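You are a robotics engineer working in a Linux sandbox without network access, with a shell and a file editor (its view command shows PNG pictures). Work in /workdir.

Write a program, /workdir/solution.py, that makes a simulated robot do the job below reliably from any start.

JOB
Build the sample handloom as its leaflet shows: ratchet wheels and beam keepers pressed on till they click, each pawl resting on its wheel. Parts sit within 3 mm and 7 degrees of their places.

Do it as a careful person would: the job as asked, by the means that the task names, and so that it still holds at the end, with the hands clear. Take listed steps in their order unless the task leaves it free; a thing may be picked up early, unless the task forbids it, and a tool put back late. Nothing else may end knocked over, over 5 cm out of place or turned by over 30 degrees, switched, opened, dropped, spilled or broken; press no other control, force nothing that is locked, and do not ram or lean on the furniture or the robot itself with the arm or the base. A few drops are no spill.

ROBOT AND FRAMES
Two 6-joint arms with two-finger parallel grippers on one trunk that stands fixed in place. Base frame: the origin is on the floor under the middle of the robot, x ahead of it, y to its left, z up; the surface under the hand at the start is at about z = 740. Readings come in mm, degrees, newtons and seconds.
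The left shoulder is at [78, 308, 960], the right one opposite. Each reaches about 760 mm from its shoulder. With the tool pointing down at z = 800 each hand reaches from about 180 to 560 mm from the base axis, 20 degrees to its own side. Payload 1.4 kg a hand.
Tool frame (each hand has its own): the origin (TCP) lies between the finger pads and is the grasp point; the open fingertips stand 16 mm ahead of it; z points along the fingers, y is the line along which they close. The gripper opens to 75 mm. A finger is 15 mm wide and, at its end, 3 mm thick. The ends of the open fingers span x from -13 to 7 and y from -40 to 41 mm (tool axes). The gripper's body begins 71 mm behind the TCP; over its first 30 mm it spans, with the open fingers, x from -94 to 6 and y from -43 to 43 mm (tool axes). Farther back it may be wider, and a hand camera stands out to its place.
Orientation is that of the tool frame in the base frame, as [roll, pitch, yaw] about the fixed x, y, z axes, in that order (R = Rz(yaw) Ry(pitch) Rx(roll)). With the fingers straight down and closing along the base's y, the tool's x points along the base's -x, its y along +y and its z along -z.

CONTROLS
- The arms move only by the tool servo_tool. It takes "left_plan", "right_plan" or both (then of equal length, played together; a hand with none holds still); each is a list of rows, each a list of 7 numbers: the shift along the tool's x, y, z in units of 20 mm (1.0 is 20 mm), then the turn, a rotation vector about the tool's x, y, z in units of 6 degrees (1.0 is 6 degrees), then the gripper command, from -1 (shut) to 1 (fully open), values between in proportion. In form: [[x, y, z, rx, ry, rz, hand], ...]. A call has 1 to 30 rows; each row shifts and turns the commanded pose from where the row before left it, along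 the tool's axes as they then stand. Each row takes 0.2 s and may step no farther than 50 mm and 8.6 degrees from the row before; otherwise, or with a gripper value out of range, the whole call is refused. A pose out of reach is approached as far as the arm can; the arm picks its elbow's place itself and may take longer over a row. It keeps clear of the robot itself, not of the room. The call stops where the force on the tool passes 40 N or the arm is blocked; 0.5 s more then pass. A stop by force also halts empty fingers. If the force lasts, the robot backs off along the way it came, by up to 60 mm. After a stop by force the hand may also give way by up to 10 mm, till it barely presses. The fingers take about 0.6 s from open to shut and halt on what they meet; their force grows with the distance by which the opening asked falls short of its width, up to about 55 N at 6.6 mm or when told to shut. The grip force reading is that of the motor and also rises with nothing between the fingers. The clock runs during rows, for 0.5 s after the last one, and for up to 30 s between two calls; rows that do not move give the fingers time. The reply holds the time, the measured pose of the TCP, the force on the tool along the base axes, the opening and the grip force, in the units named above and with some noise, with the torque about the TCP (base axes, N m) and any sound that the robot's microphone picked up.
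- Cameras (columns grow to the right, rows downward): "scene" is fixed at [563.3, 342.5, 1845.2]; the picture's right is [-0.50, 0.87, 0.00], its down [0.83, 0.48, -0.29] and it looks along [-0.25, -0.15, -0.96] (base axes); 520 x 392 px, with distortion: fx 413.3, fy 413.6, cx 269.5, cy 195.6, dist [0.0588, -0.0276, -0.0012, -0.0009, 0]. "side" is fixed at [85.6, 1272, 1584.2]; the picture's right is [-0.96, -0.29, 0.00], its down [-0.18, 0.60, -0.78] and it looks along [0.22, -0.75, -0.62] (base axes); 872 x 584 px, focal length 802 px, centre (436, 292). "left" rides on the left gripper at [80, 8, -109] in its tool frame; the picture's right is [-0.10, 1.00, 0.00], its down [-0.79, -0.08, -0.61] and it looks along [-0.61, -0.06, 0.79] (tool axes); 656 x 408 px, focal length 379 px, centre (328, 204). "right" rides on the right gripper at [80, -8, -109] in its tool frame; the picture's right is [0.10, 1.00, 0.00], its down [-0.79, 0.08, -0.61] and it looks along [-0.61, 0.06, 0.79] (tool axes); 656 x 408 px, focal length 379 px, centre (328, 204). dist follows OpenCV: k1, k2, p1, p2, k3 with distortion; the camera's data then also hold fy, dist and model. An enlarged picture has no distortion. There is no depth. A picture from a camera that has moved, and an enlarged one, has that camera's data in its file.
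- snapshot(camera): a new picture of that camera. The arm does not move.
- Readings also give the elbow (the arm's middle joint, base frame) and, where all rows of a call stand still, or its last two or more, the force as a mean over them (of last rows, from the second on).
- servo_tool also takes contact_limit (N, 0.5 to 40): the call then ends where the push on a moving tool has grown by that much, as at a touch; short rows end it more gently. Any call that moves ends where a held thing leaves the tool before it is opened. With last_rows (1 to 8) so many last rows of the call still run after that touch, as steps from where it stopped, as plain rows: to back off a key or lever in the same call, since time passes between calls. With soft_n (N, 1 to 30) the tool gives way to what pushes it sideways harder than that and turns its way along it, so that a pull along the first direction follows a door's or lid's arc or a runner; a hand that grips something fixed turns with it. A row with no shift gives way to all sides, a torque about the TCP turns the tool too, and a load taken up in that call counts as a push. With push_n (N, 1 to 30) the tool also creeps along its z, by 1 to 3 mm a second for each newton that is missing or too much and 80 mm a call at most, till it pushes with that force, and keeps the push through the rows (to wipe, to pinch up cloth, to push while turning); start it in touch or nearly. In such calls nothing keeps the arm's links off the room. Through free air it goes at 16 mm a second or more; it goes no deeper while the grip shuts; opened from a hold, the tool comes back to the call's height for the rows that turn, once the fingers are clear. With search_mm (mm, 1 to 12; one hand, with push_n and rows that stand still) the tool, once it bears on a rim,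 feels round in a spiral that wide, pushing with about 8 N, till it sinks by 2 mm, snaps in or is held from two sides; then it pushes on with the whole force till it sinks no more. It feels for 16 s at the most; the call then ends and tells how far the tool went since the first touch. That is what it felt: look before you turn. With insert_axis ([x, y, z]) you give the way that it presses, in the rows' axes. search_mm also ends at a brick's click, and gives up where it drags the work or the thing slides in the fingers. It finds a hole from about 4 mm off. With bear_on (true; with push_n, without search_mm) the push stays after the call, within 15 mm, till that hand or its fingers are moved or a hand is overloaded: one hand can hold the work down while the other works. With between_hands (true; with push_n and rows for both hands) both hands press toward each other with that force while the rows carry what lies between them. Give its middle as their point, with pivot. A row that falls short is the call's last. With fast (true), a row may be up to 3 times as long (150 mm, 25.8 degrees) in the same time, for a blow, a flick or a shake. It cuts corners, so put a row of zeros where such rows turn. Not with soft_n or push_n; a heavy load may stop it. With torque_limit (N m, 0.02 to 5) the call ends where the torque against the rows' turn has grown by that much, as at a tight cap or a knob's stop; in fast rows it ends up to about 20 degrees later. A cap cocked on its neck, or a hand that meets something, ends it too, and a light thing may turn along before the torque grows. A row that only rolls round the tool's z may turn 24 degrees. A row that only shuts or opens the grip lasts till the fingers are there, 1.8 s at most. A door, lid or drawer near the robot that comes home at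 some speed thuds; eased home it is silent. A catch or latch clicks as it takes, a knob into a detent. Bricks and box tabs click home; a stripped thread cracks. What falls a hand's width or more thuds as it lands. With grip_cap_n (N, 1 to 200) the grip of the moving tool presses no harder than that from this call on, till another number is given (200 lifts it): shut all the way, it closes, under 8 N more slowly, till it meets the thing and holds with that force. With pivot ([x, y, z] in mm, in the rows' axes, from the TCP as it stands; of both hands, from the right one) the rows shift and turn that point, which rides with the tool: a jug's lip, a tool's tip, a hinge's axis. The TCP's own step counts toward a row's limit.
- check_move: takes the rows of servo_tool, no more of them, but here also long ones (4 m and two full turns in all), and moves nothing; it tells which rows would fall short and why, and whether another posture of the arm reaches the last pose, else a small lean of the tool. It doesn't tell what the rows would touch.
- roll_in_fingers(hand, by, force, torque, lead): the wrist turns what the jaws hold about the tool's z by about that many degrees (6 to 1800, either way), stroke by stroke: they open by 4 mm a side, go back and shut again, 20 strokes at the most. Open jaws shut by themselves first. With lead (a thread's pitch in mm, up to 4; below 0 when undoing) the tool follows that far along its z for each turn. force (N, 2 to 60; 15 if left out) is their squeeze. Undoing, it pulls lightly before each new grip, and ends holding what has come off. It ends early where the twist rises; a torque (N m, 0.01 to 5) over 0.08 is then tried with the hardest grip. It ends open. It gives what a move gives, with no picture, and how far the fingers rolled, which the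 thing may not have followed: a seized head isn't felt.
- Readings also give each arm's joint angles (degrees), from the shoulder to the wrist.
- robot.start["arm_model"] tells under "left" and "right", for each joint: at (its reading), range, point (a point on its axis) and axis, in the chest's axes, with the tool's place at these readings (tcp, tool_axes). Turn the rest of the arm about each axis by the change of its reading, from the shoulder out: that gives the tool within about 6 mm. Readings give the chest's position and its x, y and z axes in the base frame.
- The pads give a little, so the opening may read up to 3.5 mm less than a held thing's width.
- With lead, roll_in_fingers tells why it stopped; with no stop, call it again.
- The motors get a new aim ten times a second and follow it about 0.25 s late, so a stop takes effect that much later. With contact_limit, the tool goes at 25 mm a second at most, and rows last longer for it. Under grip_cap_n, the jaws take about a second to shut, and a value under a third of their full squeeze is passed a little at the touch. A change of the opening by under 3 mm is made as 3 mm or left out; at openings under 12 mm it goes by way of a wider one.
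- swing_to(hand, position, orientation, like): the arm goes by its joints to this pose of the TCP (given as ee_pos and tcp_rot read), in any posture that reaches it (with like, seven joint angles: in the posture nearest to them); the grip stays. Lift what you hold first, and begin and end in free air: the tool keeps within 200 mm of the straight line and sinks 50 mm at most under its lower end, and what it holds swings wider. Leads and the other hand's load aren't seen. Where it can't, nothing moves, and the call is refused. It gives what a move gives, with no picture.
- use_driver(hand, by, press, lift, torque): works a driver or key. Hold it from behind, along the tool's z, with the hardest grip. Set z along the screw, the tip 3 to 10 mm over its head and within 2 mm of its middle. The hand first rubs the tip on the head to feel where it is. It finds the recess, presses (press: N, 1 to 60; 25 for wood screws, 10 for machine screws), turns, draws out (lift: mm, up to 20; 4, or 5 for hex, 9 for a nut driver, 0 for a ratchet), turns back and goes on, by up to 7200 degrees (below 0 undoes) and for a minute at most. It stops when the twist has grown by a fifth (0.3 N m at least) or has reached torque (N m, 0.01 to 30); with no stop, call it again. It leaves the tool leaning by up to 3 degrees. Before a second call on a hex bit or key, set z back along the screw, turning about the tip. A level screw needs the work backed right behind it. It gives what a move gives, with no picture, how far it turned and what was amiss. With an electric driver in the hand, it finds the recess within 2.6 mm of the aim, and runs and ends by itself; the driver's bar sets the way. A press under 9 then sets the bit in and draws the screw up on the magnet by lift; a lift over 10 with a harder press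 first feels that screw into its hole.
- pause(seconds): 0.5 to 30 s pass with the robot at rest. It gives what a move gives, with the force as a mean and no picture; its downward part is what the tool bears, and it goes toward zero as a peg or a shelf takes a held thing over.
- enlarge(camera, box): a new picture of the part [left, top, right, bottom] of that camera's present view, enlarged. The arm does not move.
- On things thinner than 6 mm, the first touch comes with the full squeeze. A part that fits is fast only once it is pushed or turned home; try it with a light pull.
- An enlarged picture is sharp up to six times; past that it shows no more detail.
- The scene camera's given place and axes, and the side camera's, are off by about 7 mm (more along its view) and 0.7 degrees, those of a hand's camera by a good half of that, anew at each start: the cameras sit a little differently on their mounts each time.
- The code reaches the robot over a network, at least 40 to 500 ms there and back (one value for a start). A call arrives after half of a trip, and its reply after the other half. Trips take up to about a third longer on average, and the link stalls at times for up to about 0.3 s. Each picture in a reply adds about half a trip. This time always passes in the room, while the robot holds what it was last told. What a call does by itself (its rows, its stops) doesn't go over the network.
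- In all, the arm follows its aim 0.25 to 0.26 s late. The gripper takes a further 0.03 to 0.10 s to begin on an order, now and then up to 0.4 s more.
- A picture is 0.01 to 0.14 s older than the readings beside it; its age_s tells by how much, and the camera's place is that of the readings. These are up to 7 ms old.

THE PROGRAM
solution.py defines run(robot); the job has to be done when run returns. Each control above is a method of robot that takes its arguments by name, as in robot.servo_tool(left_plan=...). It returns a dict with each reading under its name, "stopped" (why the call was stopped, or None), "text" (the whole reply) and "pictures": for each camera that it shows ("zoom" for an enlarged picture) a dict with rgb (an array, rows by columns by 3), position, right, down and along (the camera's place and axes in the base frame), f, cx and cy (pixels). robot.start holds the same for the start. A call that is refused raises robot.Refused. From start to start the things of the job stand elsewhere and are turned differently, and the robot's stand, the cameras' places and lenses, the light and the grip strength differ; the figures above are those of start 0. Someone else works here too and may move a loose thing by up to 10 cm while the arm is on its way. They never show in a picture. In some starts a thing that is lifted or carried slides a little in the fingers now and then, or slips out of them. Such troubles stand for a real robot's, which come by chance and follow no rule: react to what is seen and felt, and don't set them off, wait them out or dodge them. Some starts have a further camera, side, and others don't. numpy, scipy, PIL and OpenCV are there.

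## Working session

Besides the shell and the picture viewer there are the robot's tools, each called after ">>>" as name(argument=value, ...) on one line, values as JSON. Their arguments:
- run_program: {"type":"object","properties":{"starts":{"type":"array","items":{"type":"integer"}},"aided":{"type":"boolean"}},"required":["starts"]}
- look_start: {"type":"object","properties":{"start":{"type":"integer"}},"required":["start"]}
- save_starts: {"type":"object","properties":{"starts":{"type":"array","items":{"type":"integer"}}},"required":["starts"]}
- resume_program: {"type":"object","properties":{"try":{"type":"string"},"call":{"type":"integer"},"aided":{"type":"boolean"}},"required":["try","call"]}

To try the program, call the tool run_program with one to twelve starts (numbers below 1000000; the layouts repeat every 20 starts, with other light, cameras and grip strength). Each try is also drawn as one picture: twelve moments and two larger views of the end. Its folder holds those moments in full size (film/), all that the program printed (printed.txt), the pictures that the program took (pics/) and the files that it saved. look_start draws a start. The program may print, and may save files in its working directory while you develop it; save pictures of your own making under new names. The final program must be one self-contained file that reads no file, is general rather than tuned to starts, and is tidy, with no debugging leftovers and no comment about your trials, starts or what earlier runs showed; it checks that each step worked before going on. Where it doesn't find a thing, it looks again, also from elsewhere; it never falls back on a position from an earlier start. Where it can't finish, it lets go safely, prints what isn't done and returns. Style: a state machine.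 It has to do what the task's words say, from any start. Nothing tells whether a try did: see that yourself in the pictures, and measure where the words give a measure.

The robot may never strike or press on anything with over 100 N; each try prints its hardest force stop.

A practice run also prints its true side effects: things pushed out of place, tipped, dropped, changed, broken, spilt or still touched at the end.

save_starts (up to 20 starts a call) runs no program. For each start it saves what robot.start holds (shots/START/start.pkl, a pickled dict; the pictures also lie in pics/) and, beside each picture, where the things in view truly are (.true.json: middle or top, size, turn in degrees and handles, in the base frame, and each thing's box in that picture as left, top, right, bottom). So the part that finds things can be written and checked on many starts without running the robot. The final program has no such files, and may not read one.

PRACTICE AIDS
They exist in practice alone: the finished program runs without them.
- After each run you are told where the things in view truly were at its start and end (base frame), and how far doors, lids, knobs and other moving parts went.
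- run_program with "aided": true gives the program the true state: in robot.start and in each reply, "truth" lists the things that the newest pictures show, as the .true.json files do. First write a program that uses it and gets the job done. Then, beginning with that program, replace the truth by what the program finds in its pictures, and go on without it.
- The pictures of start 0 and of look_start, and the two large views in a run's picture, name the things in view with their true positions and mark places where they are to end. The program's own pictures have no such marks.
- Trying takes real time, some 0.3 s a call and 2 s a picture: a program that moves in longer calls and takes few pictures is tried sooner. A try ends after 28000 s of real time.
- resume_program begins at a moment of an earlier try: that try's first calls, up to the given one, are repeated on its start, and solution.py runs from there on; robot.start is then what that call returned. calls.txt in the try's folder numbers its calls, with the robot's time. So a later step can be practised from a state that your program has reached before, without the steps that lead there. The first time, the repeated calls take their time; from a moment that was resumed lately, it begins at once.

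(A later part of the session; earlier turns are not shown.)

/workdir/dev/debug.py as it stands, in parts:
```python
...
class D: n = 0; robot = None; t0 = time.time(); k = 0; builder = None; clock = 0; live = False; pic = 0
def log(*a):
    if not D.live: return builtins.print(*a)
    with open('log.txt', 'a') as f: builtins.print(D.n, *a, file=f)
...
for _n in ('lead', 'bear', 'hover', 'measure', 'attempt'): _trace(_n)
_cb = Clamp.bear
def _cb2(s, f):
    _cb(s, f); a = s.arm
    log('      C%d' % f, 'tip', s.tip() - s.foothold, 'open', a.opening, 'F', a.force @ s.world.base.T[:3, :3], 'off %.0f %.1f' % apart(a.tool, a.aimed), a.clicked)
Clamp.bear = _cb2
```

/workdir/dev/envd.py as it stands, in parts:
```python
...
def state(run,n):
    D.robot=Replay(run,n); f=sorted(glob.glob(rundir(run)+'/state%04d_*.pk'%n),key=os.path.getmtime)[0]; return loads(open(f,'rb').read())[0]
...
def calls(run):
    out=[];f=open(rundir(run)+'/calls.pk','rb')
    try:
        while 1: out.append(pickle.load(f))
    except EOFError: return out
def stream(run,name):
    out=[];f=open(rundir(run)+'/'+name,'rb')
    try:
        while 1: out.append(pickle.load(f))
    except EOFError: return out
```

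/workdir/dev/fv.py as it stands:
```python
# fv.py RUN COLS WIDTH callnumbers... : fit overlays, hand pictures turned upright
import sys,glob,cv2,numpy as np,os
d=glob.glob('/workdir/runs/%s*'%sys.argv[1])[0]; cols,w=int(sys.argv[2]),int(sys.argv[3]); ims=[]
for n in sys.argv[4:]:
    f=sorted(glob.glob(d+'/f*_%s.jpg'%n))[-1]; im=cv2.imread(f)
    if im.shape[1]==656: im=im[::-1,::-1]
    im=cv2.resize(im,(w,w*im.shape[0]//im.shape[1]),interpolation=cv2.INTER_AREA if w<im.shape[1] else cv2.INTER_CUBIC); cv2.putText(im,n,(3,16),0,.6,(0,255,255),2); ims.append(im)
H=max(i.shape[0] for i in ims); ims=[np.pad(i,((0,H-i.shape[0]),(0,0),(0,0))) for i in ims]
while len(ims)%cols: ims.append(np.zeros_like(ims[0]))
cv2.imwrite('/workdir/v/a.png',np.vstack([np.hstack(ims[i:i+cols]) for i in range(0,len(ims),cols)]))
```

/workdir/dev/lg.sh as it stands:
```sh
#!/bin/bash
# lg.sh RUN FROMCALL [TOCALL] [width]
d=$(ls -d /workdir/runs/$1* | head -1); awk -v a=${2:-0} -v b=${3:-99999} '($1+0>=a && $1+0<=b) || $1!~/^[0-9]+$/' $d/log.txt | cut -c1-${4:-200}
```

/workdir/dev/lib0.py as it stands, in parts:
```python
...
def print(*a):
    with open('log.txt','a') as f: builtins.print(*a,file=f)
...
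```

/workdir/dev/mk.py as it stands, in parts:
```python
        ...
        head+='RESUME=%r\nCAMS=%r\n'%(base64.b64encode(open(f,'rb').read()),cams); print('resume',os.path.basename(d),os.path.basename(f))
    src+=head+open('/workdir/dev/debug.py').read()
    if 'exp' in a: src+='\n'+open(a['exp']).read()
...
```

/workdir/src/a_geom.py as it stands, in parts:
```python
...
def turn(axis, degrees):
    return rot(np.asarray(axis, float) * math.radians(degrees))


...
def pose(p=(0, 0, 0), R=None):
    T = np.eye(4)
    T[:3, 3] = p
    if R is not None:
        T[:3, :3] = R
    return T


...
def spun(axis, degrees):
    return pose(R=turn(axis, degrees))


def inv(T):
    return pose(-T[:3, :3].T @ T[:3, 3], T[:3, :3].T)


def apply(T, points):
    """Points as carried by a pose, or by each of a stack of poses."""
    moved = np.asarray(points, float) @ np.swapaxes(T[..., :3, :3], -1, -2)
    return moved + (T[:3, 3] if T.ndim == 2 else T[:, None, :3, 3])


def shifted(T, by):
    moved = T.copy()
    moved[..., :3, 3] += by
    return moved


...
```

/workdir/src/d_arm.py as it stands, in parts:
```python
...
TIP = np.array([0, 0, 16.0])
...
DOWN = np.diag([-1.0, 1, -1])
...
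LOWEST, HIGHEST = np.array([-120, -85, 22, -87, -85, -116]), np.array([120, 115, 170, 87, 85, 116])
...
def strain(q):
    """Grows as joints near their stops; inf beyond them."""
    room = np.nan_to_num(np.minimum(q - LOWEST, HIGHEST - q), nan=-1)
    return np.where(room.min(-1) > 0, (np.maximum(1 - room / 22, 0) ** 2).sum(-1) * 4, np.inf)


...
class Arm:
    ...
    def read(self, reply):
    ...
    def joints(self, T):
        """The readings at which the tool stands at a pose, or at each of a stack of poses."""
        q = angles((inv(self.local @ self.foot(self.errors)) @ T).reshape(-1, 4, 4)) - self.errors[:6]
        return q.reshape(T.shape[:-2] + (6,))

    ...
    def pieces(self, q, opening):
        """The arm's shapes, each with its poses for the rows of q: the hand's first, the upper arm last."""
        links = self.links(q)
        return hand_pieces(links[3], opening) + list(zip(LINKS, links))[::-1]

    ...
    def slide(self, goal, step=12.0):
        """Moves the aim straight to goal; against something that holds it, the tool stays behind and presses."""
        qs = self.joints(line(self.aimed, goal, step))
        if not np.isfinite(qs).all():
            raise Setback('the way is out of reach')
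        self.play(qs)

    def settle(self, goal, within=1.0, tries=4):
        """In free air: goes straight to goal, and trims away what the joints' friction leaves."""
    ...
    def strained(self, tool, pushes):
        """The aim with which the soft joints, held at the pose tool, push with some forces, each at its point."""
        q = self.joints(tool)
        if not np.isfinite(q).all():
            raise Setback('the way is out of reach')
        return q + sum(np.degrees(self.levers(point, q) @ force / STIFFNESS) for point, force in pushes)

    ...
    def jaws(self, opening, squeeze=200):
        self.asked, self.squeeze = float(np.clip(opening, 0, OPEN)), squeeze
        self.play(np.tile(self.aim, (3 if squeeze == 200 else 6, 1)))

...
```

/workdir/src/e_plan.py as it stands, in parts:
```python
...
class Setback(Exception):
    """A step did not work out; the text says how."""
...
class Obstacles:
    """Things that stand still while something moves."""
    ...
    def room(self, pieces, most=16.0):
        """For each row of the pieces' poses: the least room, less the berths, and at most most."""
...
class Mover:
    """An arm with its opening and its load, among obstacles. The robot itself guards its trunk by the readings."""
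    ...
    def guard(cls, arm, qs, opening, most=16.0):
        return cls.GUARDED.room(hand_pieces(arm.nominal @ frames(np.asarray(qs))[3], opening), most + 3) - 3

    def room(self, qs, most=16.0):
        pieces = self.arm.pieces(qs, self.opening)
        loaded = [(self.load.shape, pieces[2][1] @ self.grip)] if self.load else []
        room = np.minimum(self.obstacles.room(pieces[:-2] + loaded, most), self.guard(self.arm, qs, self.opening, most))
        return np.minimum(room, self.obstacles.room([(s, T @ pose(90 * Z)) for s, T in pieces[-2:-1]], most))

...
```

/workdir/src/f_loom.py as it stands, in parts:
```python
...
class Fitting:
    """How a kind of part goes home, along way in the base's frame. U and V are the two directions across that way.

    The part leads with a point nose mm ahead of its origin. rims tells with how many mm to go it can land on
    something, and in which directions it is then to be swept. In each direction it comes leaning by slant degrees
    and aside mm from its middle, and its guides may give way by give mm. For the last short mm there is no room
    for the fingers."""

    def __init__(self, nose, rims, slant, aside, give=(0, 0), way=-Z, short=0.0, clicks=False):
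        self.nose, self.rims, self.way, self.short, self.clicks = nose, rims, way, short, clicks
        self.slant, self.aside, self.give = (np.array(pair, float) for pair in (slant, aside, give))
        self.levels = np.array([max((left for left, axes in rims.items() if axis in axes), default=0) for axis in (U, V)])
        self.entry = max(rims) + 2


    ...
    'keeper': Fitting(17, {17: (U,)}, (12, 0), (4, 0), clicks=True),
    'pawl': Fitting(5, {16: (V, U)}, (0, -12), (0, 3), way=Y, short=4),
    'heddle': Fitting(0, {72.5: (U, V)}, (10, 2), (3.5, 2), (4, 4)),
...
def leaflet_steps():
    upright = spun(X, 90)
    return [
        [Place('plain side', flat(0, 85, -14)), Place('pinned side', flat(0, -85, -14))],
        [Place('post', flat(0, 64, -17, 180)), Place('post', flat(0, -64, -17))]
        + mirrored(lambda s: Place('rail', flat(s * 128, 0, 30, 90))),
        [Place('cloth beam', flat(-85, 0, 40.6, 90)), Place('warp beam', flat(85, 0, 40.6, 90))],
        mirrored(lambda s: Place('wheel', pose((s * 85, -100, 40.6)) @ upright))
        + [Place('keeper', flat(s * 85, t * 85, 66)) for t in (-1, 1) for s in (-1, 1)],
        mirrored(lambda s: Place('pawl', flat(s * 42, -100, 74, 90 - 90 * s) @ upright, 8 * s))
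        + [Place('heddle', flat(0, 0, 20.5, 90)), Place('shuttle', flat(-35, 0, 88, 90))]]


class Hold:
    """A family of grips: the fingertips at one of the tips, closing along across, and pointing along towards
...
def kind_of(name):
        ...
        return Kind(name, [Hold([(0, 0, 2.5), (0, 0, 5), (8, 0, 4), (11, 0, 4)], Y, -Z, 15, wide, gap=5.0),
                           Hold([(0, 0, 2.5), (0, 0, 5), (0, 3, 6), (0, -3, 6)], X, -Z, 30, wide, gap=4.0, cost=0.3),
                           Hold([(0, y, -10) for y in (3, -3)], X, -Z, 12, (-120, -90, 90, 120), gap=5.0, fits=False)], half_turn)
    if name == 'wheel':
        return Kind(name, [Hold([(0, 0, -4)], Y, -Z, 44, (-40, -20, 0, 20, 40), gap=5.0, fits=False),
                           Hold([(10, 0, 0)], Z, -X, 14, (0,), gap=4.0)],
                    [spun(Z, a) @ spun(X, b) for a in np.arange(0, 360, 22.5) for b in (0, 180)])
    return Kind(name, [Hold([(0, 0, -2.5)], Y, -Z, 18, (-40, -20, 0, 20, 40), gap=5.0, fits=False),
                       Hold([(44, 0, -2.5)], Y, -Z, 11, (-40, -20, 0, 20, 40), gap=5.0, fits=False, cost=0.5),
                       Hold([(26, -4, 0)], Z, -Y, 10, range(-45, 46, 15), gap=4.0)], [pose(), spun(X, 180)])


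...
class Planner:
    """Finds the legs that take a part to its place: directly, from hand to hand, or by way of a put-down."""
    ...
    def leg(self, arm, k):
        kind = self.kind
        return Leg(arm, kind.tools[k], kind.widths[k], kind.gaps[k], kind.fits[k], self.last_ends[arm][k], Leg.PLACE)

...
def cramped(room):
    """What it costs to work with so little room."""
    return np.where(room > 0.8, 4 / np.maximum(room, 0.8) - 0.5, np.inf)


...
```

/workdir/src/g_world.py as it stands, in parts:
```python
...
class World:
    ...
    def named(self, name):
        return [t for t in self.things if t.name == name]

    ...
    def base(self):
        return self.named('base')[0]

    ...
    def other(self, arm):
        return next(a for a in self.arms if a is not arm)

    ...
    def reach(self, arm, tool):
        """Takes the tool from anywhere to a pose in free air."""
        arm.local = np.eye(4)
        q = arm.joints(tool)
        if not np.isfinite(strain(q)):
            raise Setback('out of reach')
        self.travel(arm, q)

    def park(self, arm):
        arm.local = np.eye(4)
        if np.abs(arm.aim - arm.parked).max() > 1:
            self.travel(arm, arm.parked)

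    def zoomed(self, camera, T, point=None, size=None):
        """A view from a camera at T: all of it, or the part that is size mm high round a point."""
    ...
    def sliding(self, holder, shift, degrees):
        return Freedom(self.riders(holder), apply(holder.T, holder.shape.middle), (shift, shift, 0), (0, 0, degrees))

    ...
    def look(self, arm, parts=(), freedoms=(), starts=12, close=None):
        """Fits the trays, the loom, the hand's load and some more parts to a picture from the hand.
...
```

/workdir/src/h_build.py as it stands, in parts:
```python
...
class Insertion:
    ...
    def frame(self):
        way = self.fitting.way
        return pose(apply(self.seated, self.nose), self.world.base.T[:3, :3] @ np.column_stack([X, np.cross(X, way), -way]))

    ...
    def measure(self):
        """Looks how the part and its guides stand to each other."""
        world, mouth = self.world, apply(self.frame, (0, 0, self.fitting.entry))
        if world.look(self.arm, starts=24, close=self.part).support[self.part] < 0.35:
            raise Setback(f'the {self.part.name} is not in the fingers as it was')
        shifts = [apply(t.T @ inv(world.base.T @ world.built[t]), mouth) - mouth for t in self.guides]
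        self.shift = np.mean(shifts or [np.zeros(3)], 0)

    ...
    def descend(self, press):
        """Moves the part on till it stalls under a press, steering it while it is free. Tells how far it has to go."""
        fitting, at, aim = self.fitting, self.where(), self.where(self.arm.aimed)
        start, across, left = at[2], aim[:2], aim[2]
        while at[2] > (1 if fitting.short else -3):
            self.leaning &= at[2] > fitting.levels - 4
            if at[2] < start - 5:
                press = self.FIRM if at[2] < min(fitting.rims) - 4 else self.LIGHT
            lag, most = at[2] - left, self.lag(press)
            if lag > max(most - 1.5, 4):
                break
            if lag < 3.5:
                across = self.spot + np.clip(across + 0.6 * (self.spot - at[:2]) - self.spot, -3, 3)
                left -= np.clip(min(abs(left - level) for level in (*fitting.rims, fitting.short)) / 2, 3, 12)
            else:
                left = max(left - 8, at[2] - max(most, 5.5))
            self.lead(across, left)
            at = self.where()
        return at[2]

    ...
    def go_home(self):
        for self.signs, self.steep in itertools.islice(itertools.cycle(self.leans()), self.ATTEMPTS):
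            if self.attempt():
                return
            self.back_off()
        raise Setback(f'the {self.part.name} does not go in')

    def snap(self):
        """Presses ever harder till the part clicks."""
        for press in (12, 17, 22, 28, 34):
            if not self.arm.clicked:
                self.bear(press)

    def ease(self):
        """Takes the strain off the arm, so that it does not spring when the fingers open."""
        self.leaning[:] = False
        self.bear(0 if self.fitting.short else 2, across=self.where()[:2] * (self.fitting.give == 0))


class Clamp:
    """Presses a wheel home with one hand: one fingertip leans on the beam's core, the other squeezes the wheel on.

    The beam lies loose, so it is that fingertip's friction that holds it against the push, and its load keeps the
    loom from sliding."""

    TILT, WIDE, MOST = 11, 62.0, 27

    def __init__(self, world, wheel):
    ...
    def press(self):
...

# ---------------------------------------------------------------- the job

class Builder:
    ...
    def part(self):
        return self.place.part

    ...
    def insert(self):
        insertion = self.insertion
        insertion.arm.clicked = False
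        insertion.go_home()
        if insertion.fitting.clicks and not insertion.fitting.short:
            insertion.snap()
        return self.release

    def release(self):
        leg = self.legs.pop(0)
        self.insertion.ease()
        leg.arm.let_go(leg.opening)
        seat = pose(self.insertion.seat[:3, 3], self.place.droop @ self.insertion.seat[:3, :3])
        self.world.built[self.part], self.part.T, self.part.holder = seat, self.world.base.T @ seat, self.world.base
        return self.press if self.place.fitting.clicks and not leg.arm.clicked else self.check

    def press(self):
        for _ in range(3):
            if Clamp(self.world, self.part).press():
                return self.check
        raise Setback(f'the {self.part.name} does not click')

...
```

View /workdir/v/a.png

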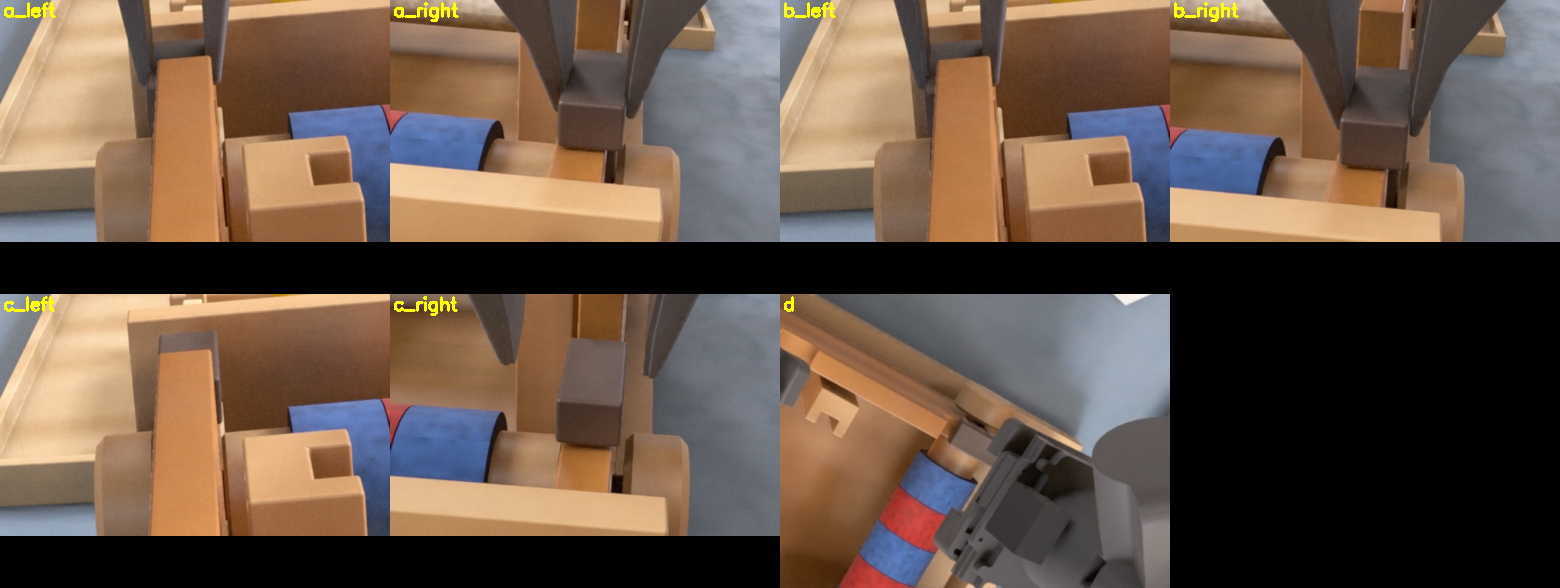

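```bash
cd /workdir && python3 - <<'E'
p='src/h_build.py'; s=open(p).read()
a=s.index('class Clamp:'); b=s.index('# ---------------------------------------------------------------- the job')
s=s[:a]+'''class Press:
    """Presses a keeper home with the tips of the shut fingers. Points and turns are in the base's frame."""

    OPENING, MOST = 0.0, 27

    def __init__(self, world, seat):
        self.world, self.foothold, options = world, self.aim_at(seat), []
        for self.arm, self.R in itertools.product(world.arms, self.stances()):
            tool = self.tool(self.foothold, self.OPENING)
            qs = self.arm.joints(np.array([shifted(tool, 8 * Z), tool @ pose(-Planner.BACK * Z)]))
            if np.isfinite(strain(qs)).all():
                aims = np.array([self.arm.strained(tool, self.pushes(tool, force)) for force in (0, self.MOST)])
                cost = strain(np.clip([*qs, aims[1]], LOWEST + 1, HIGHEST - 1)).mean() + np.abs(aims[1] - qs[0]).max() / 8
                options.append((cost + 8 * (1 + self.R[2, 2]), self.arm, self.R, qs, aims))
        options = [(cost + cramped(min(*Mover(arm, world.things, self.OPENING).room(qs, 8.0),
                                       *Mover.guard(arm, aims, self.OPENING) + 8)), arm, R)
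                   for cost, arm, R, qs, aims in sorted(options, key=lambda option: option[0])[:60]]
        cost, self.arm, self.R = min(options, key=lambda option: option[0], default=(np.inf, None, None))
        if not np.isfinite(cost):
            raise Setback('there is no room to press the part home')

    @staticmethod
    def aim_at(seat):
        return seat[:3, 3] + 13 * Z

    @staticmethod
    def stances():
        return [turn(Y, a) @ turn(X, b) @ turn(Z, yaw) @ DOWN
                for a in range(-40, 41, 20) for b in range(-40, 41, 20) for yaw in range(0, 360, 45)]

    def tip(self, opening):
        """The point of the tool that bears down."""
        return TIP - np.clip(60 * self.R[2] * (1, 1, 0), (-5.5, -2, 0), (5.5, 2, 0))

    def tool(self, point, opening):
        return self.world.base.T @ pose(point - self.R @ self.tip(opening), self.R)

    def pushes(self, tool, force):
        return [(apply(tool, self.tip(self.arm.opening)), -force * Z)]

    def where(self):
        return apply(inv(self.world.base.T) @ self.arm.tool, self.tip(self.arm.opening))

    def anchor(self):
        return np.r_[self.foothold[:2], self.where()[2]]

    def bear(self, force):
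        tool = self.tool(self.anchor(), self.arm.opening)
        self.arm.bear(tool, self.pushes(tool, force))

    def land(self):
        arm, world = self.arm, self.world
        if not world.other(arm).watching:
            world.park(world.other(arm))
        arm.jaws(self.OPENING)
        world.reach(arm, self.tool(self.foothold, self.OPENING) @ pose(-30 * Z))
        world.look(arm, starts=24)
        arm.settle(self.tool(self.foothold + 8 * Z, self.OPENING))
        arm.slide(self.tool(self.foothold - 3 * Z, self.OPENING), step=2.0)

    def step(self, force):
        """Presses with a force, and tells whether the fingers are still where they belong."""
        self.bear(force)
        return self.where()[2] > self.foothold[2] - 14

    def leave(self):
        self.arm.slide(self.arm.aimed @ pose(-Planner.BACK * Z), step=5.0)

    def run(self):
        """Presses ever harder till the part clicks, and tells whether it did."""
        self.land()
        self.arm.clicked = False
        for force in range(3, self.MOST + 1, 2):
            if not self.step(force) or self.arm.clicked:
                break
        for force in np.arange(force - 6, -6, -6).clip(0):
            self.bear(force)
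        self.leave()
        return self.arm.clicked


class Clamp(Press):
    """Presses a wheel home: one fingertip leans on the beam's core, and the other one squeezes the wheel on.

    The beam lies loose, so it is that fingertip's friction that holds it against the push, and its load keeps the
    loom from sliding."""

    OPENING = 62.0

    @staticmethod
    def aim_at(seat):
        return np.array([seat[0, 3], -65, 55.6])

    @staticmethod
    def stances():
        return [turn(Y, lean) @ turn(X, 11) @ turn(Z, yaw) @ DOWN for lean in range(-40, 41, 10) for yaw in (0, 180)]

    def tip(self, opening):
        return TIP + np.sign(self.R[1, 1]) * opening / 2 * Y

    def pushes(self, tool, force):
        inner = self.tip(self.arm.opening)
        return [(apply(tool, inner), -(force + 7) * Z), (apply(tool, inner * (1, -1, 1)), force * self.world.base.T[:3, 1])]

    def anchor(self):
        return np.r_[self.foothold[0], self.where()[1:]]

    def land(self):
        super().land()
        for opening in (54, 47, 42):
            self.bear(0)
            self.arm.jaws(opening)

    def step(self, force):
        self.bear(force)
        self.arm.jaws(0, squeeze=2 + 0.7 * force)
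        return self.arm.opening > 24

    def leave(self):
        """Opened wide, the inner finger would push the beam out of the wheel again."""
        self.arm.jaws(self.arm.opening + 3, squeeze=3)
        super().leave()


'''+s[b:]
a=s.index('    def snap(self):'); b=s.index('    def ease(self):')
s=s[:a]+s[b:]
s=s.replace('''        if insertion.fitting.clicks and not insertion.fitting.short:
            insertion.snap()
''','')
s=s.replace("            if Clamp(self.world, self.part).press():","            if (Clamp if self.part.name == 'wheel' else Press)(self.world, self.world.built[self.part]).run():")
open(p,'w').write(s)
p='dev/debug.py'; s=open(p).read()
s=s.replace("_cb = Clamp.bear","_cb = Press.bear").replace("Clamp.bear = _cb2","Press.bear = _cb2").replace("s.tip() - s.foothold","s.where() - s.foothold")
open(p,'w').write(s)
E
cat > dev/x9.py <<E
AIMS=$(cat /tmp/aims)
def EXPERIMENT(b,name):
    w=b.world; I=b.insertion; a=I.arm
    for x in w.arms: x.read(D.robot.start); x.aim=np.array(AIMS[x.name])
    D.n=1089; a.clicked=False; b.run(b.release)
E
python3 dev/mk.py resume=033_start0:1031_insert exp=dev/x9.py
```

```text
resume 033_start0 state1031_insert.pk
2039 lines
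```

>>> resume_program(try="033_start0", call=1089)

```text
start 0: the program ran to its end; ended at 1429 s after 24 calls; force stops 0; side effects: none; picture: runs/035_start0/film.png
truly, at the start (base frame, mm): loom base middle [345.0, 172.0, 751.0], turned -89.0 degrees; pinned loom side middle [328.0, 560.0, 801.0], turned 3.0 degrees; cross rail middle [330.0, 512.0, 771.0], turned 3.0 degrees; cloth beam middle [358.0, -59.0, 772.0], turned -93.0 degrees; pawl middle [380.0, -223.0, 751.0], turned -3.0 degrees; heddle post middle [215.0, 397.0, 804.0], turned -87.0 degrees; plain loom side middle [325.0, 614.0, 801.0], turned 3.0 degrees; cross rail middle [333.0, 470.0, 771.0], turned 3.0 degrees; warp beam middle [355.0, -123.0, 772.0], turned -93.0 degrees; pawl middle [458.0, -227.0, 751.0], turned -3.0 degrees; heddle post middle [459.0, 411.0, 804.0], turned -87.0 degrees; heddle middle [335.0, 428.0, 794.0], turned 3.0 degrees; sample shuttle middle [352.0, -171.0, 755.0], turned -93.0 degrees; beam keeper middle [201.0, -278.0, 760.0], turned 171.0 degrees; beam keeper middle [312.0, -267.0, 764.0], turned -3.0 degrees; beam keeper middle [356.0, -289.0, 765.0], turned -3.0 degrees
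truly, at the end (base frame, mm): loom base middle [346.0, 172.0, 751.0], turned -89.0 degrees; pinned loom side middle [250.0, 170.0, 800.0], turned -89.0 degrees; cross rail middle [343.0, 300.0, 814.0], turned 1.0 degrees; cloth beam middle [345.0, 257.0, 803.0], turned -89.0 degrees; pawl middle [380.0, -223.0, 751.0], turned -3.0 degrees; heddle post middle [410.0, 173.0, 800.0], turned -89.0 degrees; plain loom side middle [431.0, 174.0, 800.0], turned -89.0 degrees; cross rail middle [348.0, 44.0, 814.0], turned 1.0 degrees; warp beam middle [349.0, 87.0, 803.0], turned -89.0 degrees; pawl middle [458.0, -227.0, 751.0], turned -3.0 degrees; heddle post middle [281.0, 171.0, 800.0], turned 91.0 degrees; heddle middle [335.0, 428.0, 794.0], turned 3.0 degrees; sample shuttle middle [352.0, -171.0, 755.0], turned -93.0 degrees; beam keeper middle [259.0, 255.0, 826.0], turned 91.0 degrees; beam keeper middle [262.0, 86.0, 826.0], turned 91.0 degrees; beam keeper middle [356.0, -289.0, 764.0], turned -3.0 degrees
bring the {self.part.name} to its place')
<run_path>.Setback: no way to bring the pawl to its place
```

```bash
cd /workdir && dev/lg.sh 035 0 9999 200 | grep "^[0-9]" | sed 's/  */ /g' | cut -c1-150; cat dev/plan1.py
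```

```text
1089 == release keeper clock 0 real 0
1090 B2 at [-5.3 3. -0.6] tilt [ 0.1 0.4 -0.5] F [ 1.2 -1.8 0.8] 
1092 == press keeper clock 1399 real 3
1096 fit 136 sc 244 cam [ 0.6 -0.8 0.3] 0.7 | fittings tray 0.81/145 [-0. 1. 0.] 0.1 | base 0.54/89 [-0.3 -1.5 0. ] 0.2 | plain side 0.93/125 | pinned
1101 C3 tip [ 0.7 0.2 -0.4] open 0.0 F [-0.1 0.3 2.9] off 11 1.8 False
1102 C5 tip [ 0.6 -0. -0.7] open 0.0 F [-2.2 -1. 4.8] off 18 2.8 False
1103 C7 tip [ 1.1 -0. -1.1] open 0.0 F [2. 2.6 7.8] off 25 4.0 False
1104 C9 tip [ 0.8 -0.4 -1.4] open 0.0 F [-1. -1.1 7.7] off 31 5.1 False
1105 C11 tip [ 0.9 -0.2 -1.7] open 0.0 F [-0.9 0.4 13.2] off 38 6.2 False
1106 C13 tip [ 0.8 -0.2 -1.8] open 0.0 F [-0.2 1.2 13.8] off 46 7.1 False
1107 TEXT ['heard: snap'] {'stopped': None, 'heard': 'snap'}
1107 C15 tip [ 0.2 -0.5 -3. ] open 0.0 F [ 1.1 0.2 16. ] off 51 8.3 True
1108 C9 tip [ 0.2 0.2 -2.2] open 0.0 F [-0. -0.9 9.2] off 33 4.9 True
1109 C3 tip [ 0.3 0.4 -1.3] open 0.0 F [-1.3 -2.1 3.2] off 12 1.6 True
1110 C0 tip [-0. 1.3 -1.2] open 0.0 F [-1.7 -1.3 -0.6] off 1 0.4 True
1111 == check keeper clock 1429 real 19
1113 fit 137 sc 170 cam [-0. 0. 0.] 0.0 | keeper 0.97/33 [-0.3 -0.3 0.1] 0.9 | fittings tray 0.84/102 [ 0.7 -0.9 0. ] 0.3 | base 0.74/117 | plain side
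1113 placed 0.2 1.1
1113 play plai[-0.2 0. 0. ] post[ 0. -0. 0.] warp[0.1 0.4 0. ] keep[0.2 0.1 0.1]
1113 == choose keeper clock 1429 real 21
1113 == plan pawl clock 1429 real 21
1113 SETBACK no way to bring the pawl to its place
1113 Traceback (most recent call last):
1113 END clock 1429 real 22
exec(open('dev/env.py').read())
def world(s):
    R=FakeRobot(s); arms=[Arm(R,n) for n in('left','right')]; W=true_kit(s)
    W+=[Thing('table',SHAPES['table'],flat(0,0,740)),Thing('trunk',TRUNK,pose()),Thing('sh',SHOULDERS,pose()),Thing('leaflet',SHAPES['leaflet'],flat(W[0].T[0,3]+210,W[0].T[1,3],740))]
    return arms,W
if __name__=='__main__':
  for s in map(int,sys.argv[1:]):
    for flip in(0,180):
        arms,W=world(s); base=W[0].T@spun(Z,flip); out=[];t0=time.time(); used=[]
        for step in leaflet_steps():
            for pl in step:
                part=[t for t in W if t.name==pl.kind and t not in used][0]; used.append(part)
                c,legs=Planner(arms,W,part,pl,base).plan()
                out.append('%s %s%.0f'%(pl.kind[:3],''.join(l.arm.name[0].upper()+'_'*(l.ending=='put down') for l in legs),c))
                part.T=base@pl.T
        print(s,'%4d'%heading(base),'|'.join(out),'%.0fs'%(time.time()-t0),flush=True)
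```

```bash
cd /workdir && cat > dev/t.py <<'E'
exec(open('/workdir/dev/envd.py').read())
b=state('035',1113); w=b.world; pl=[p for st in b.steps for p in st if not p.done][0]; part=w.named('pawl')[0]
P=Planner(w.arms,w.things,part,pl,w.base.T); k=P.kind
print(len(k.tools),k.fits.sum(),{a.name:P.last_costs[a][k.fits] for a in w.arms})
for a in w.arms:
  for i in np.flatnonzero(k.fits):
    for g in P.goals:
      T=shifted(g,P.short)@k.tools[i]
      if T[2,2]>-.3: continue
      q=a.joints(T)
      if not np.isfinite(strain(q)): continue
      out=[]
      for t in P.things:
        r=Obstacles([t]).room(a.pieces(q[None],k.openings[i])[:-2],8.)[0]
        if r<4: out.append((t.name,round(r,1)))
      print(a.name,i,(inv(w.base.T)@T)[:3,[0,2]].T.round(1).tolist(),'%.1f'%strain(q),out,Mover.guard(a,[q],18))
E
python3 dev/t.py | cut -c1-200 | head -40
```

```text
68 28 {'left': array([inf, inf, inf, inf, inf, inf, inf, inf, inf, inf, inf, inf, inf, inf, inf, inf, inf, inf, inf, inf, inf, inf, inf, inf, inf, inf, inf, inf]), 'right': array([inf, inf, inf, inf, 
left 20 [[-0.7, 0.0, -0.7], [0.7, -0.0, -0.7]] 0.4 [('keeper', np.float64(-2.2)), ('pinned side', np.float64(1.5))] [16.]
left 21 [[0.7, -0.0, 0.7], [0.7, -0.0, -0.7]] 0.0 [('keeper', np.float64(-2.3)), ('pinned side', np.float64(1.0)), ('rail', np.float64(-3.3))] [16.]
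left 22 [[-0.9, 0.0, -0.5], [0.5, -0.0, -0.9]] 0.0 [('keeper', np.float64(-1.6)), ('pinned side', np.float64(0.1))] [16.]
left 23 [[0.9, -0.0, 0.5], [0.5, -0.0, -0.9]] 0.0 [('keeper', np.float64(-2.5)), ('pinned side', np.float64(1.7))] [16.]
left 24 [[-1.0, 0.0, -0.3], [0.3, 0.0, -1.0]] 0.0 [('keeper', np.float64(-1.2)), ('pinned side', np.float64(-1.3))] [16.]
left 25 [[1.0, -0.0, 0.3], [0.3, 0.0, -1.0]] 0.0 [('keeper', np.float64(-1.6)), ('pinned side', np.float64(2.2))] [16.]
left 26 [[-1.0, 0.0, -0.0], [-0.0, 0.0, -1.0]] 0.0 [('keeper', np.float64(-1.1)), ('pinned side', np.float64(-1.8))] [16.]
left 27 [[1.0, -0.0, 0.0], [-0.0, 0.0, -1.0]] 0.2 [('keeper', np.float64(-1.1)), ('pinned side', np.float64(1.9))] [16.]
left 28 [[-1.0, 0.0, 0.3], [-0.3, 0.0, -1.0]] 0.0 [('keeper', np.float64(-1.0)), ('pinned side', np.float64(-2.4))] [16.]
left 29 [[1.0, -0.0, -0.3], [-0.3, 0.0, -1.0]] 3.2 [('keeper', np.float64(-1.0)), ('pinned side', np.float64(-2.0))] [16.]
left 30 [[-0.9, 0.0, 0.5], [-0.5, 0.0, -0.9]] 0.0 [('keeper', np.float64(-0.5)), ('pinned side', np.float64(-4.3)), ('post', np.float64(1.3))] [16.]
left 32 [[-0.7, 0.0, 0.7], [-0.7, 0.0, -0.7]] 0.0 [('wheel', np.float64(3.6)), ('keeper', np.float64(-0.2)), ('keeper', np.float64(-3.6)), ('pinned side', np.float64(-6.2)), ('rail', np.float64(-2.0))
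left 54 [[-0.7, 0.0, -0.7], [0.7, 0.0, -0.7]] 0.4 [('keeper', np.float64(-2.2)), ('pinned side', np.float64(1.5))] [16.]
left 55 [[0.7, -0.0, 0.7], [0.7, 0.0, -0.7]] 0.0 [('keeper', np.float64(-2.3)), ('pinned side', np.float64(1.0)), ('rail', np.float64(-3.3))] [16.]
left 56 [[-0.9, 0.0, -0.5], [0.5, 0.0, -0.9]] 0.0 [('keeper', np.float64(-1.6)), ('pinned side', np.float64(0.1))] [16.]
left 57 [[0.9, -0.0, 0.5], [0.5, 0.0, -0.9]] 0.0 [('keeper', np.float64(-2.5)), ('pinned side', np.float64(1.7))] [16.]
left 58 [[-1.0, 0.0, -0.3], [0.3, 0.0, -1.0]] 0.0 [('keeper', np.float64(-1.2)), ('pinned side', np.float64(-1.3))] [16.]
left 59 [[1.0, -0.0, 0.3], [0.3, 0.0, -1.0]] 0.0 [('keeper', np.float64(-1.6)), ('pinned side', np.float64(2.2))] [16.]
left 60 [[-1.0, 0.0, -0.0], [-0.0, 0.0, -1.0]] 0.0 [('keeper', np.float64(-1.1)), ('pinned side', np.float64(-1.8))] [16.]
left 61 [[1.0, -0.0, 0.0], [-0.0, 0.0, -1.0]] 0.2 [('keeper', np.float64(-1.1)), ('pinned side', np.float64(1.9))] [16.]
left 62 [[-1.0, 0.0, 0.3], [-0.3, 0.0, -1.0]] 0.0 [('keeper', np.float64(-1.0)), ('pinned side', np.float64(-2.4))] [16.]
left 63 [[1.0, -0.0, -0.3], [-0.3, 0.0, -1.0]] 3.2 [('keeper', np.float64(-1.0)), ('pinned side', np.float64(-2.0))] [16.]
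left 64 [[-0.9, -0.0, 0.5], [-0.5, 0.0, -0.9]] 0.0 [('keeper', np.float64(-0.5)), ('pinned side', np.float64(-4.3)), ('post', np.float64(1.3))] [16.]
left 66 [[-0.7, -0.0, 0.7], [-0.7, 0.0, -0.7]] 0.0 [('wheel', np.float64(3.6)), ('keeper', np.float64(-0.2)), ('keeper', np.float64(-3.6)), ('pinned side', np.float64(-6.2)), ('rail', np.float64(-2.0)
right 31 [[0.9, -0.0, -0.5], [-0.5, 0.0, -0.9]] 0.0 [('keeper', np.float64(-0.8)), ('pinned side', np.float64(-2.0))] [16.]
right 33 [[0.7, -0.0, -0.7], [-0.7, 0.0, -0.7]] 0.0 [('keeper', np.float64(-0.5)), ('keeper', np.float64(-4.8)), ('pinned side', np.float64(-1.9))] [16.]
right 65 [[0.9, 0.0, -0.5], [-0.5, 0.0, -0.9]] 0.0 [('keeper', np.float64(-0.8)), ('pinned side', np.float64(-2.0))] [16.]
right 67 [[0.7, 0.0, -0.7], [-0.7, 0.0, -0.7]] 0.0 [('keeper', np.float64(-0.5)), ('keeper', np.float64(-4.8)), ('pinned side', np.float64(-1.9))] [16.]
```

```bash
cd /workdir && python3 - <<'E'
p='src/f_loom.py'; s=open(p).read()
s=s.replace("@ upright, 8 * s))","@ upright @ spun(Z, 25), 33 * s))")
s=s.replace('''                       Hold([(44, 0, -2.5)], Y, -Z, 11, (-40, -20, 0, 20, 40), gap=5.0, fits=False, cost=0.5),
                       Hold([(26, -4, 0)], Z, -Y, 10, range(-45, 46, 15), gap=4.0)]''','''                       Hold([(34, -3, 0)], Z, -Y, 10, gap=4.0)]''')
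s=s.replace("way=Y, short=4),","way=Y, stop=2.0),")
s=s.replace("way=-Z, short=0.0, clicks=False):\n        self.nose, self.rims, self.way, self.short, self.clicks = nose, rims, way, short, clicks","way=-Z, short=0.0, stop=-3.0, clicks=False):\n        self.nose, self.rims, self.way, self.short, self.stop, self.clicks = nose, rims, way, short, stop, clicks")
s=s.replace('''For the last short mm there is no room
    for the fingers."""''','''For the last short mm there is no room
    for the fingers. Where nothing stalls it, the hand halts with stop mm to go."""''')
open(p,'w').write(s)
p='src/h_build.py'; s=open(p).read()
s=s.replace("while at[2] > (1 if fitting.short else -3):","while at[2] > fitting.stop:")
s=s.replace('''    def ease(self):''','''    def trim(self):
        """Sets a part right by eye that nothing stalls at its seat."""
        for _ in range(4):
            self.measure()
            left = self.where()[2]
            if -0.5 < left < 1.5:
                break
            self.arm.slide(shifted(self.arm.aimed, (0.5 - left) * self.frame[:3, 2]), step=2.5)

    def ease(self):''')
s=s.replace('''        insertion.go_home()
''','''        insertion.go_home()
        if insertion.fitting.stop > 0:
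            insertion.trim()
        else:
            insertion.ease()
''')
s=s.replace("        self.insertion.ease()\n        leg.arm.let_go","        leg.arm.let_go")
open(p,'w').write(s)
E
python3 dev/mk.py resume=035_start0:1113_choose;  python3 dev/plan1.py 0 3 13 15 | cut -c1-260
```

```text
resume 035_start0 state1113_choose.pk
2044 lines
0  -89 pla L0|pin L0|pos L3|pos L_7|rai L0|rai L2|clo L1|war L1|whe RL8|whe RL8|kee R_8|kee R1|kee R_8|kee R2|paw RL6|paw RL6|hed L0|shu L3 16s
0   91 pla L3|pin L1|pos L_7|pos L1|rai L0|rai L2|clo RL8|war RL8|whe RL8|whe RL8|kee R_8|kee R_8|kee R1|kee R3|paw RL6|paw RL6|hed L0|shu R3 21s
3 -175 pla L2|pin L2|pos L1|pos L1|rai L0|rai L2|clo L1|war L1|whe RL8|whe inf|kee L1|kee R_8|kee L2|kee R1|paw RL6|paw RL8|hed L0|shu L1 9s
3    4 pla L1|pin L0|pos L0|pos L1|rai L0|rai L2|clo L1|war L2|whe LR10|whe RL8|kee L1|kee L2|kee R_8|kee R_8|paw RL7|paw RL6|hed L0|shu L1 14s
13  -88 pla L0|pin L0|pos L1|pos L_7|rai L0|rai L2|clo L1|war L1|whe RL8|whe RL8|kee R_8|kee R1|kee R_8|kee R5|paw RL6|paw RL6|hed L0|shu L5 14s
13   92 pla L_7|pin L2|pos L_7|pos L1|rai L0|rai L2|clo RL8|war RL8|whe inf|whe RL8|kee R_8|kee R_8|kee R1|kee R_8|paw RL8|paw RL7|hed L0|shu R4 19s
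15  -93 pla L0|pin L0|pos L1|pos L_7|rai L0|rai L2|clo L1|war L1|whe RL8|whe RL8|kee L8|kee L3|kee R_8|kee R_8|paw RL6|paw RL6|hed L0|shu L1 14s
15   87 pla L1|pin L0|pos L5|pos L1|rai L0|rai L2|clo RL8|war RL8|whe RL9|whe RL8|kee L8|kee L3|kee R2|kee R_8|paw RL7|paw RL7|hed L0|shu L1 15s
```

>>> resume_program(try="035_start0", call=1113)

```text
start 0: the program ran to its end; ended at 1454 s after 18 calls; force stops 0; side effects: sampler pawl0 is still touched; picture: runs/036_start0/film.png
truly, at the start (base frame, mm): loom base middle [345.0, 172.0, 751.0], turned -89.0 degrees; pinned loom side middle [328.0, 560.0, 801.0], turned 3.0 degrees; cross rail middle [330.0, 512.0, 771.0], turned 3.0 degrees; cloth beam middle [358.0, -59.0, 772.0], turned -93.0 degrees; pawl middle [380.0, -223.0, 751.0], turned -3.0 degrees; heddle post middle [215.0, 397.0, 804.0], turned -87.0 degrees; plain loom side middle [325.0, 614.0, 801.0], turned 3.0 degrees; cross rail middle [333.0, 470.0, 771.0], turned 3.0 degrees; warp beam middle [355.0, -123.0, 772.0], turned -93.0 degrees; pawl middle [458.0, -227.0, 751.0], turned -3.0 degrees; heddle post middle [459.0, 411.0, 804.0], turned -87.0 degrees; heddle middle [335.0, 428.0, 794.0], turned 3.0 degrees; sample shuttle middle [352.0, -171.0, 755.0], turned -93.0 degrees; beam keeper middle [201.0, -278.0, 760.0], turned 171.0 degrees; beam keeper middle [312.0, -267.0, 764.0], turned -3.0 degrees; beam keeper middle [356.0, -289.0, 765.0], turned -3.0 degrees
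truly, at the end (base frame, mm): loom base middle [346.0, 172.0, 751.0], turned -89.0 degrees; pinned loom side middle [250.0, 170.0, 800.0], turned -89.0 degrees; cross rail middle [343.0, 300.0, 814.0], turned 1.0 degrees; cloth beam middle [345.0, 257.0, 803.0], turned -89.0 degrees; pawl middle [324.0, -222.0, 751.0], turned 3.0 degrees; heddle post middle [410.0, 173.0, 800.0], turned -89.0 degrees; plain loom side middle [431.0, 174.0, 800.0], turned -89.0 degrees; cross rail middle [348.0, 44.0, 814.0], turned 1.0 degrees; warp beam middle [349.0, 87.0, 803.0], turned -89.0 degrees; pawl middle [458.0, -227.0, 751.0], turned -3.0 degrees; heddle post middle [281.0, 171.0, 800.0], turned 91.0 degrees; heddle middle [335.0, 428.0, 794.0], turned 3.0 degrees; sample shuttle middle [352.0, -171.0, 755.0], turned -93.0 degrees; beam keeper middle [259.0, 255.0, 826.0], turned 91.0 degrees; beam keeper middle [262.0, 86.0, 826.0], turned 91.0 degrees; beam keeper middle [356.0, -289.0, 764.0], turned -3.0 degrees
aise Setback(f'the fingers missed the {part.name}')
<run_path>.Setback: the fingers missed the pawl
```

```bash
cd /workdir && dev/lg.sh 036 0 9999 200 | grep "^[0-9]" | sed 's/  */ /g' | cut -c1-150; python3 dev/fv.py 036 3 520 $(ls runs/036_start0/f0*.jpg | tail -3 | sed 's/.*_//; s/.jpg//'); cat runs/036_start0/calls.txt | tail -20 | cut -c1-150
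```

```text
1113 == choose keeper clock 0 real 0
1113 == plan pawl clock 0 real 0
1113 == spot pawl clock 0 real 0
1118 fit 138 sc 64 cam [-3.1 0.8 -1. ] 0.4 | pawl 1.00/97 [ 1.8 -0.9 -0.5] 0.6 | fittings tray 0.77/130 [ 1.1 -0.6 0. ] 0.1 0.1s
1121 fit 139 sc 74 cam [ 0.5 0. -0.7] 0.1 | pawl 1.00/99 [ 0. 0. -0.4] 0.3 | fittings tray 0.78/157 [-0.1 0. 0. ] 0.1 0.2s
1121 == grasp pawl clock 1444 real 8
1131 SETBACK the fingers missed the pawl
1131 Traceback (most recent call last):
1131 END clock 1454 real 12
1112 1429.0 s snapshot
1113 1429.1 s enlarge
1114 1436.0 s servo_tool
1115 1436.8 s servo_tool
1116 1438.3 s servo_tool
1117 1442.1 s servo_tool
1118 1442.2 s snapshot
1119 1443.1 s servo_tool
1120 1443.9 s servo_tool
1121 1444.0 s snapshot
1122 1445.7 s servo_tool
1123 1446.9 s servo_tool
1124 1447.7 s servo_tool
1125 1448.4 s servo_tool
1126 1449.4 s servo_tool
1127 1450.2 s servo_tool
1128 1450.9 s servo_tool
1129 1451.7 s servo_tool
1130 1452.5 s servo_tool
1131 1454.0 s servo_tool
```

View /workdir/v/a.png

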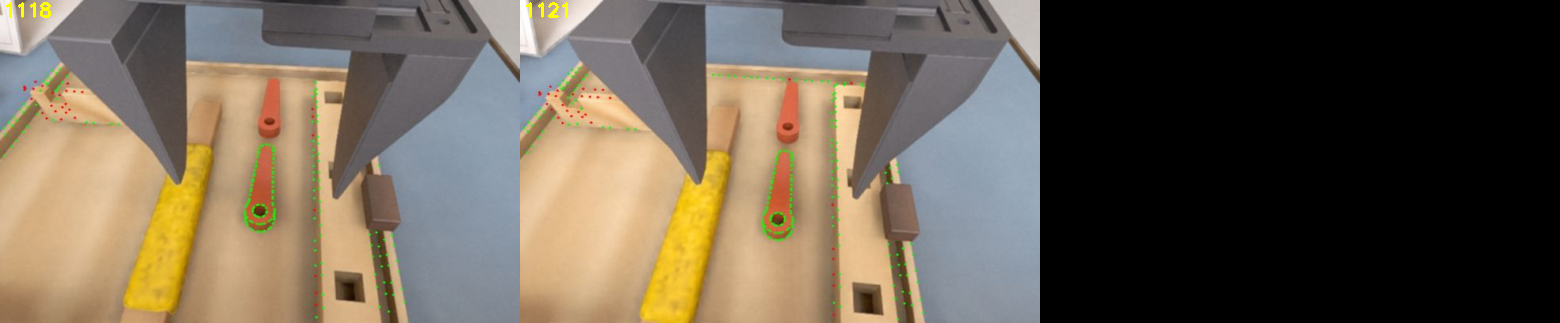

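```bash
cd /workdir && cat > dev/t.py <<'E'
exec(open('/workdir/dev/envd.py').read())
b=state('036',1121); w=b.world; leg=b.legs[0]; a=leg.arm; print(leg.tool, leg.width, leg.opening)
for n,name,kw,r in calls('036'):
    n+=0
    if n>=1121 and name=='servo_tool':
        a.read(r); print(n,apply(inv(b.part.T)@a.tool,TIP),a.opening,a.force,r.get('heard'),len(list(kw.values())[0]))
E
python3 dev/t.py; python3 -c "
import cv2
im=cv2.imread('runs/036_start0/film.png'); cv2.imwrite('v/a.png',im[600:,640:])"
```

```text
[[-1.   0.   0.   0. ]
 [ 0.   1.   0.   0. ]
 [ 0.   0.  -1.  13.5]
 [ 0.   0.   0.   1. ]] 18 28.0
1122 [-0.  -1.1 42.7] 27.9 [ 1.   0.4 -0.3] None 3
1123 [-0.5 -0.6 17.4] 27.9 [-0.5  0.2  1. ] None 3
1124 [-1.6  0.4 15.9] 27.9 [-0.5 -0.5  0.9] None 1
1125 [-0.2  0.7 14.8] 27.9 [-1.9 -1.3 -0.2] None 1
1126 [ 1.5  0.9 -2.5] 27.9 [ 0.1 -0.5  1. ] None 2
1127 [-1.8 -0.3 -4. ] 27.9 [ 1.5  0.4 -3. ] None 1
1128 [-1.7 -0.6 -4.2] 27.9 [ 2.   0.2 -1.5] None 1
1129 [-1.   0.1 -3.2] 27.9 [-0.5 -0.2 -0.5] None 1
1130 [ 0.1  0.5 -3. ] 27.9 [-1.3 -0.5  0. ] None 1
1131 [ 0.5  0.5 -3.2] 9.0 [ 0.  -0.1  0.3] None 3
```

View /workdir/v/a.png

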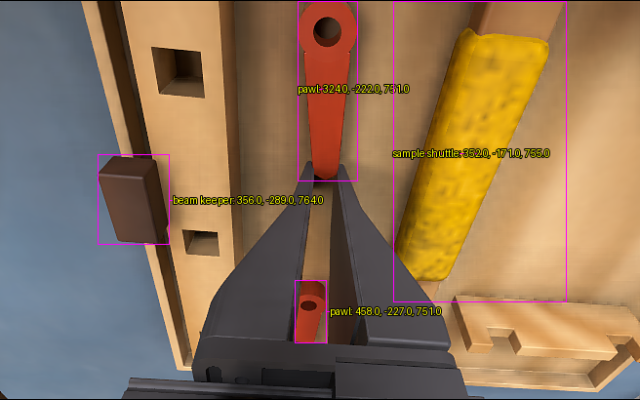

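```bash
cd /workdir && cat > dev/aims.py <<'E'
# aims.py RUN CALL : prints a prelude for experiments that resume between states
exec(open('/workdir/dev/envd.py').read())
J=stream(sys.argv[1],'joints.pk'); n=int(sys.argv[2]); C=calls(sys.argv[1])
A={j[1]:j[2][-1].round(4).tolist() for j in J if j[0]<=n}
K={k[:-5]:(v[-1][-1]+1)*37.5 for c in C if c[0]<=n for k,v in c[2].items() if k.endswith('_plan')}
print('''def sync(b):
    D.n=%d
    for x in b.world.arms: x.read(D.robot.start); x.aim=np.array(%r.get(x.name,x.aim)); x.asked=%r.get(x.name,x.asked)
def zz(w,tag,p,size=60,arms=None):
    for a in arms or w.arms:
        v=w.zoomed(a.name,a.tool@a.mount,p,size); cv2.imwrite('z_%%s_%%s.jpg'%%(tag,a.name),(255*(v.rgb[:,:,::-1]/255)**.7).astype(np.uint8))'''%(n,A,K))
E
(python3 dev/aims.py 036 1130; cat <<E
def EXPERIMENT(b,name):
    sync(b); w=b.world; a=b.legs[0].arm; p=b.part.T[:3,3]
    zz(w,'a',p,70,[a]); a.jaws(0,8); log(a.opening); zz(w,'b',p,70,[a]); a.jaws(0,20); log(a.opening); zz(w,'c',p,70,[a]); a.jaws(0); log(a.opening); zz(w,'d',p,70,[a])
E
) > dev/x9.py; python3 dev/mk.py resume=036_start0:1121_grasp exp=dev/x9.py
```

```text
resume 036_start0 state1121_grasp.pk
2054 lines
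```

>>> resume_program(try="036_start0", call=1130)

```text
start 0: the program ran to its end; ended at 1459 s after 7 calls; force stops 0; side effects: sampler pawl0 is still touched; picture: runs/037_start0/film.png
truly, at the start (base frame, mm): loom base middle [345.0, 172.0, 751.0], turned -89.0 degrees; pinned loom side middle [328.0, 560.0, 801.0], turned 3.0 degrees; cross rail middle [330.0, 512.0, 771.0], turned 3.0 degrees; cloth beam middle [358.0, -59.0, 772.0], turned -93.0 degrees; pawl middle [380.0, -223.0, 751.0], turned -3.0 degrees; heddle post middle [215.0, 397.0, 804.0], turned -87.0 degrees; plain loom side middle [325.0, 614.0, 801.0], turned 3.0 degrees; cross rail middle [333.0, 470.0, 771.0], turned 3.0 degrees; warp beam middle [355.0, -123.0, 772.0], turned -93.0 degrees; pawl middle [458.0, -227.0, 751.0], turned -3.0 degrees; heddle post middle [459.0, 411.0, 804.0], turned -87.0 degrees; heddle middle [335.0, 428.0, 794.0], turned 3.0 degrees; sample shuttle middle [352.0, -171.0, 755.0], turned -93.0 degrees; beam keeper middle [201.0, -278.0, 760.0], turned 171.0 degrees; beam keeper middle [312.0, -267.0, 764.0], turned -3.0 degrees; beam keeper middle [356.0, -289.0, 765.0], turned -3.0 degrees
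truly, at the end (base frame, mm): loom base middle [346.0, 172.0, 751.0], turned -89.0 degrees; pinned loom side middle [250.0, 170.0, 800.0], turned -89.0 degrees; cross rail middle [343.0, 300.0, 814.0], turned 1.0 degrees; cloth beam middle [345.0, 257.0, 803.0], turned -89.0 degrees; pawl middle [324.0, -222.0, 751.0], turned 3.0 degrees; heddle post middle [410.0, 173.0, 800.0], turned -89.0 degrees; plain loom side middle [431.0, 174.0, 800.0], turned -89.0 degrees; cross rail middle [348.0, 44.0, 814.0], turned 1.0 degrees; warp beam middle [349.0, 87.0, 803.0], turned -89.0 degrees; pawl middle [458.0, -227.0, 751.0], turned -3.0 degrees; heddle post middle [281.0, 171.0, 800.0], turned 91.0 degrees; heddle middle [335.0, 428.0, 794.0], turned 3.0 degrees; sample shuttle middle [352.0, -171.0, 755.0], turned -93.0 degrees; beam keeper middle [259.0, 255.0, 826.0], turned 91.0 degrees; beam keeper middle [262.0, 86.0, 826.0], turned 91.0 degrees; beam keeper middle [356.0, -289.0, 764.0], turned -3.0 degrees
```

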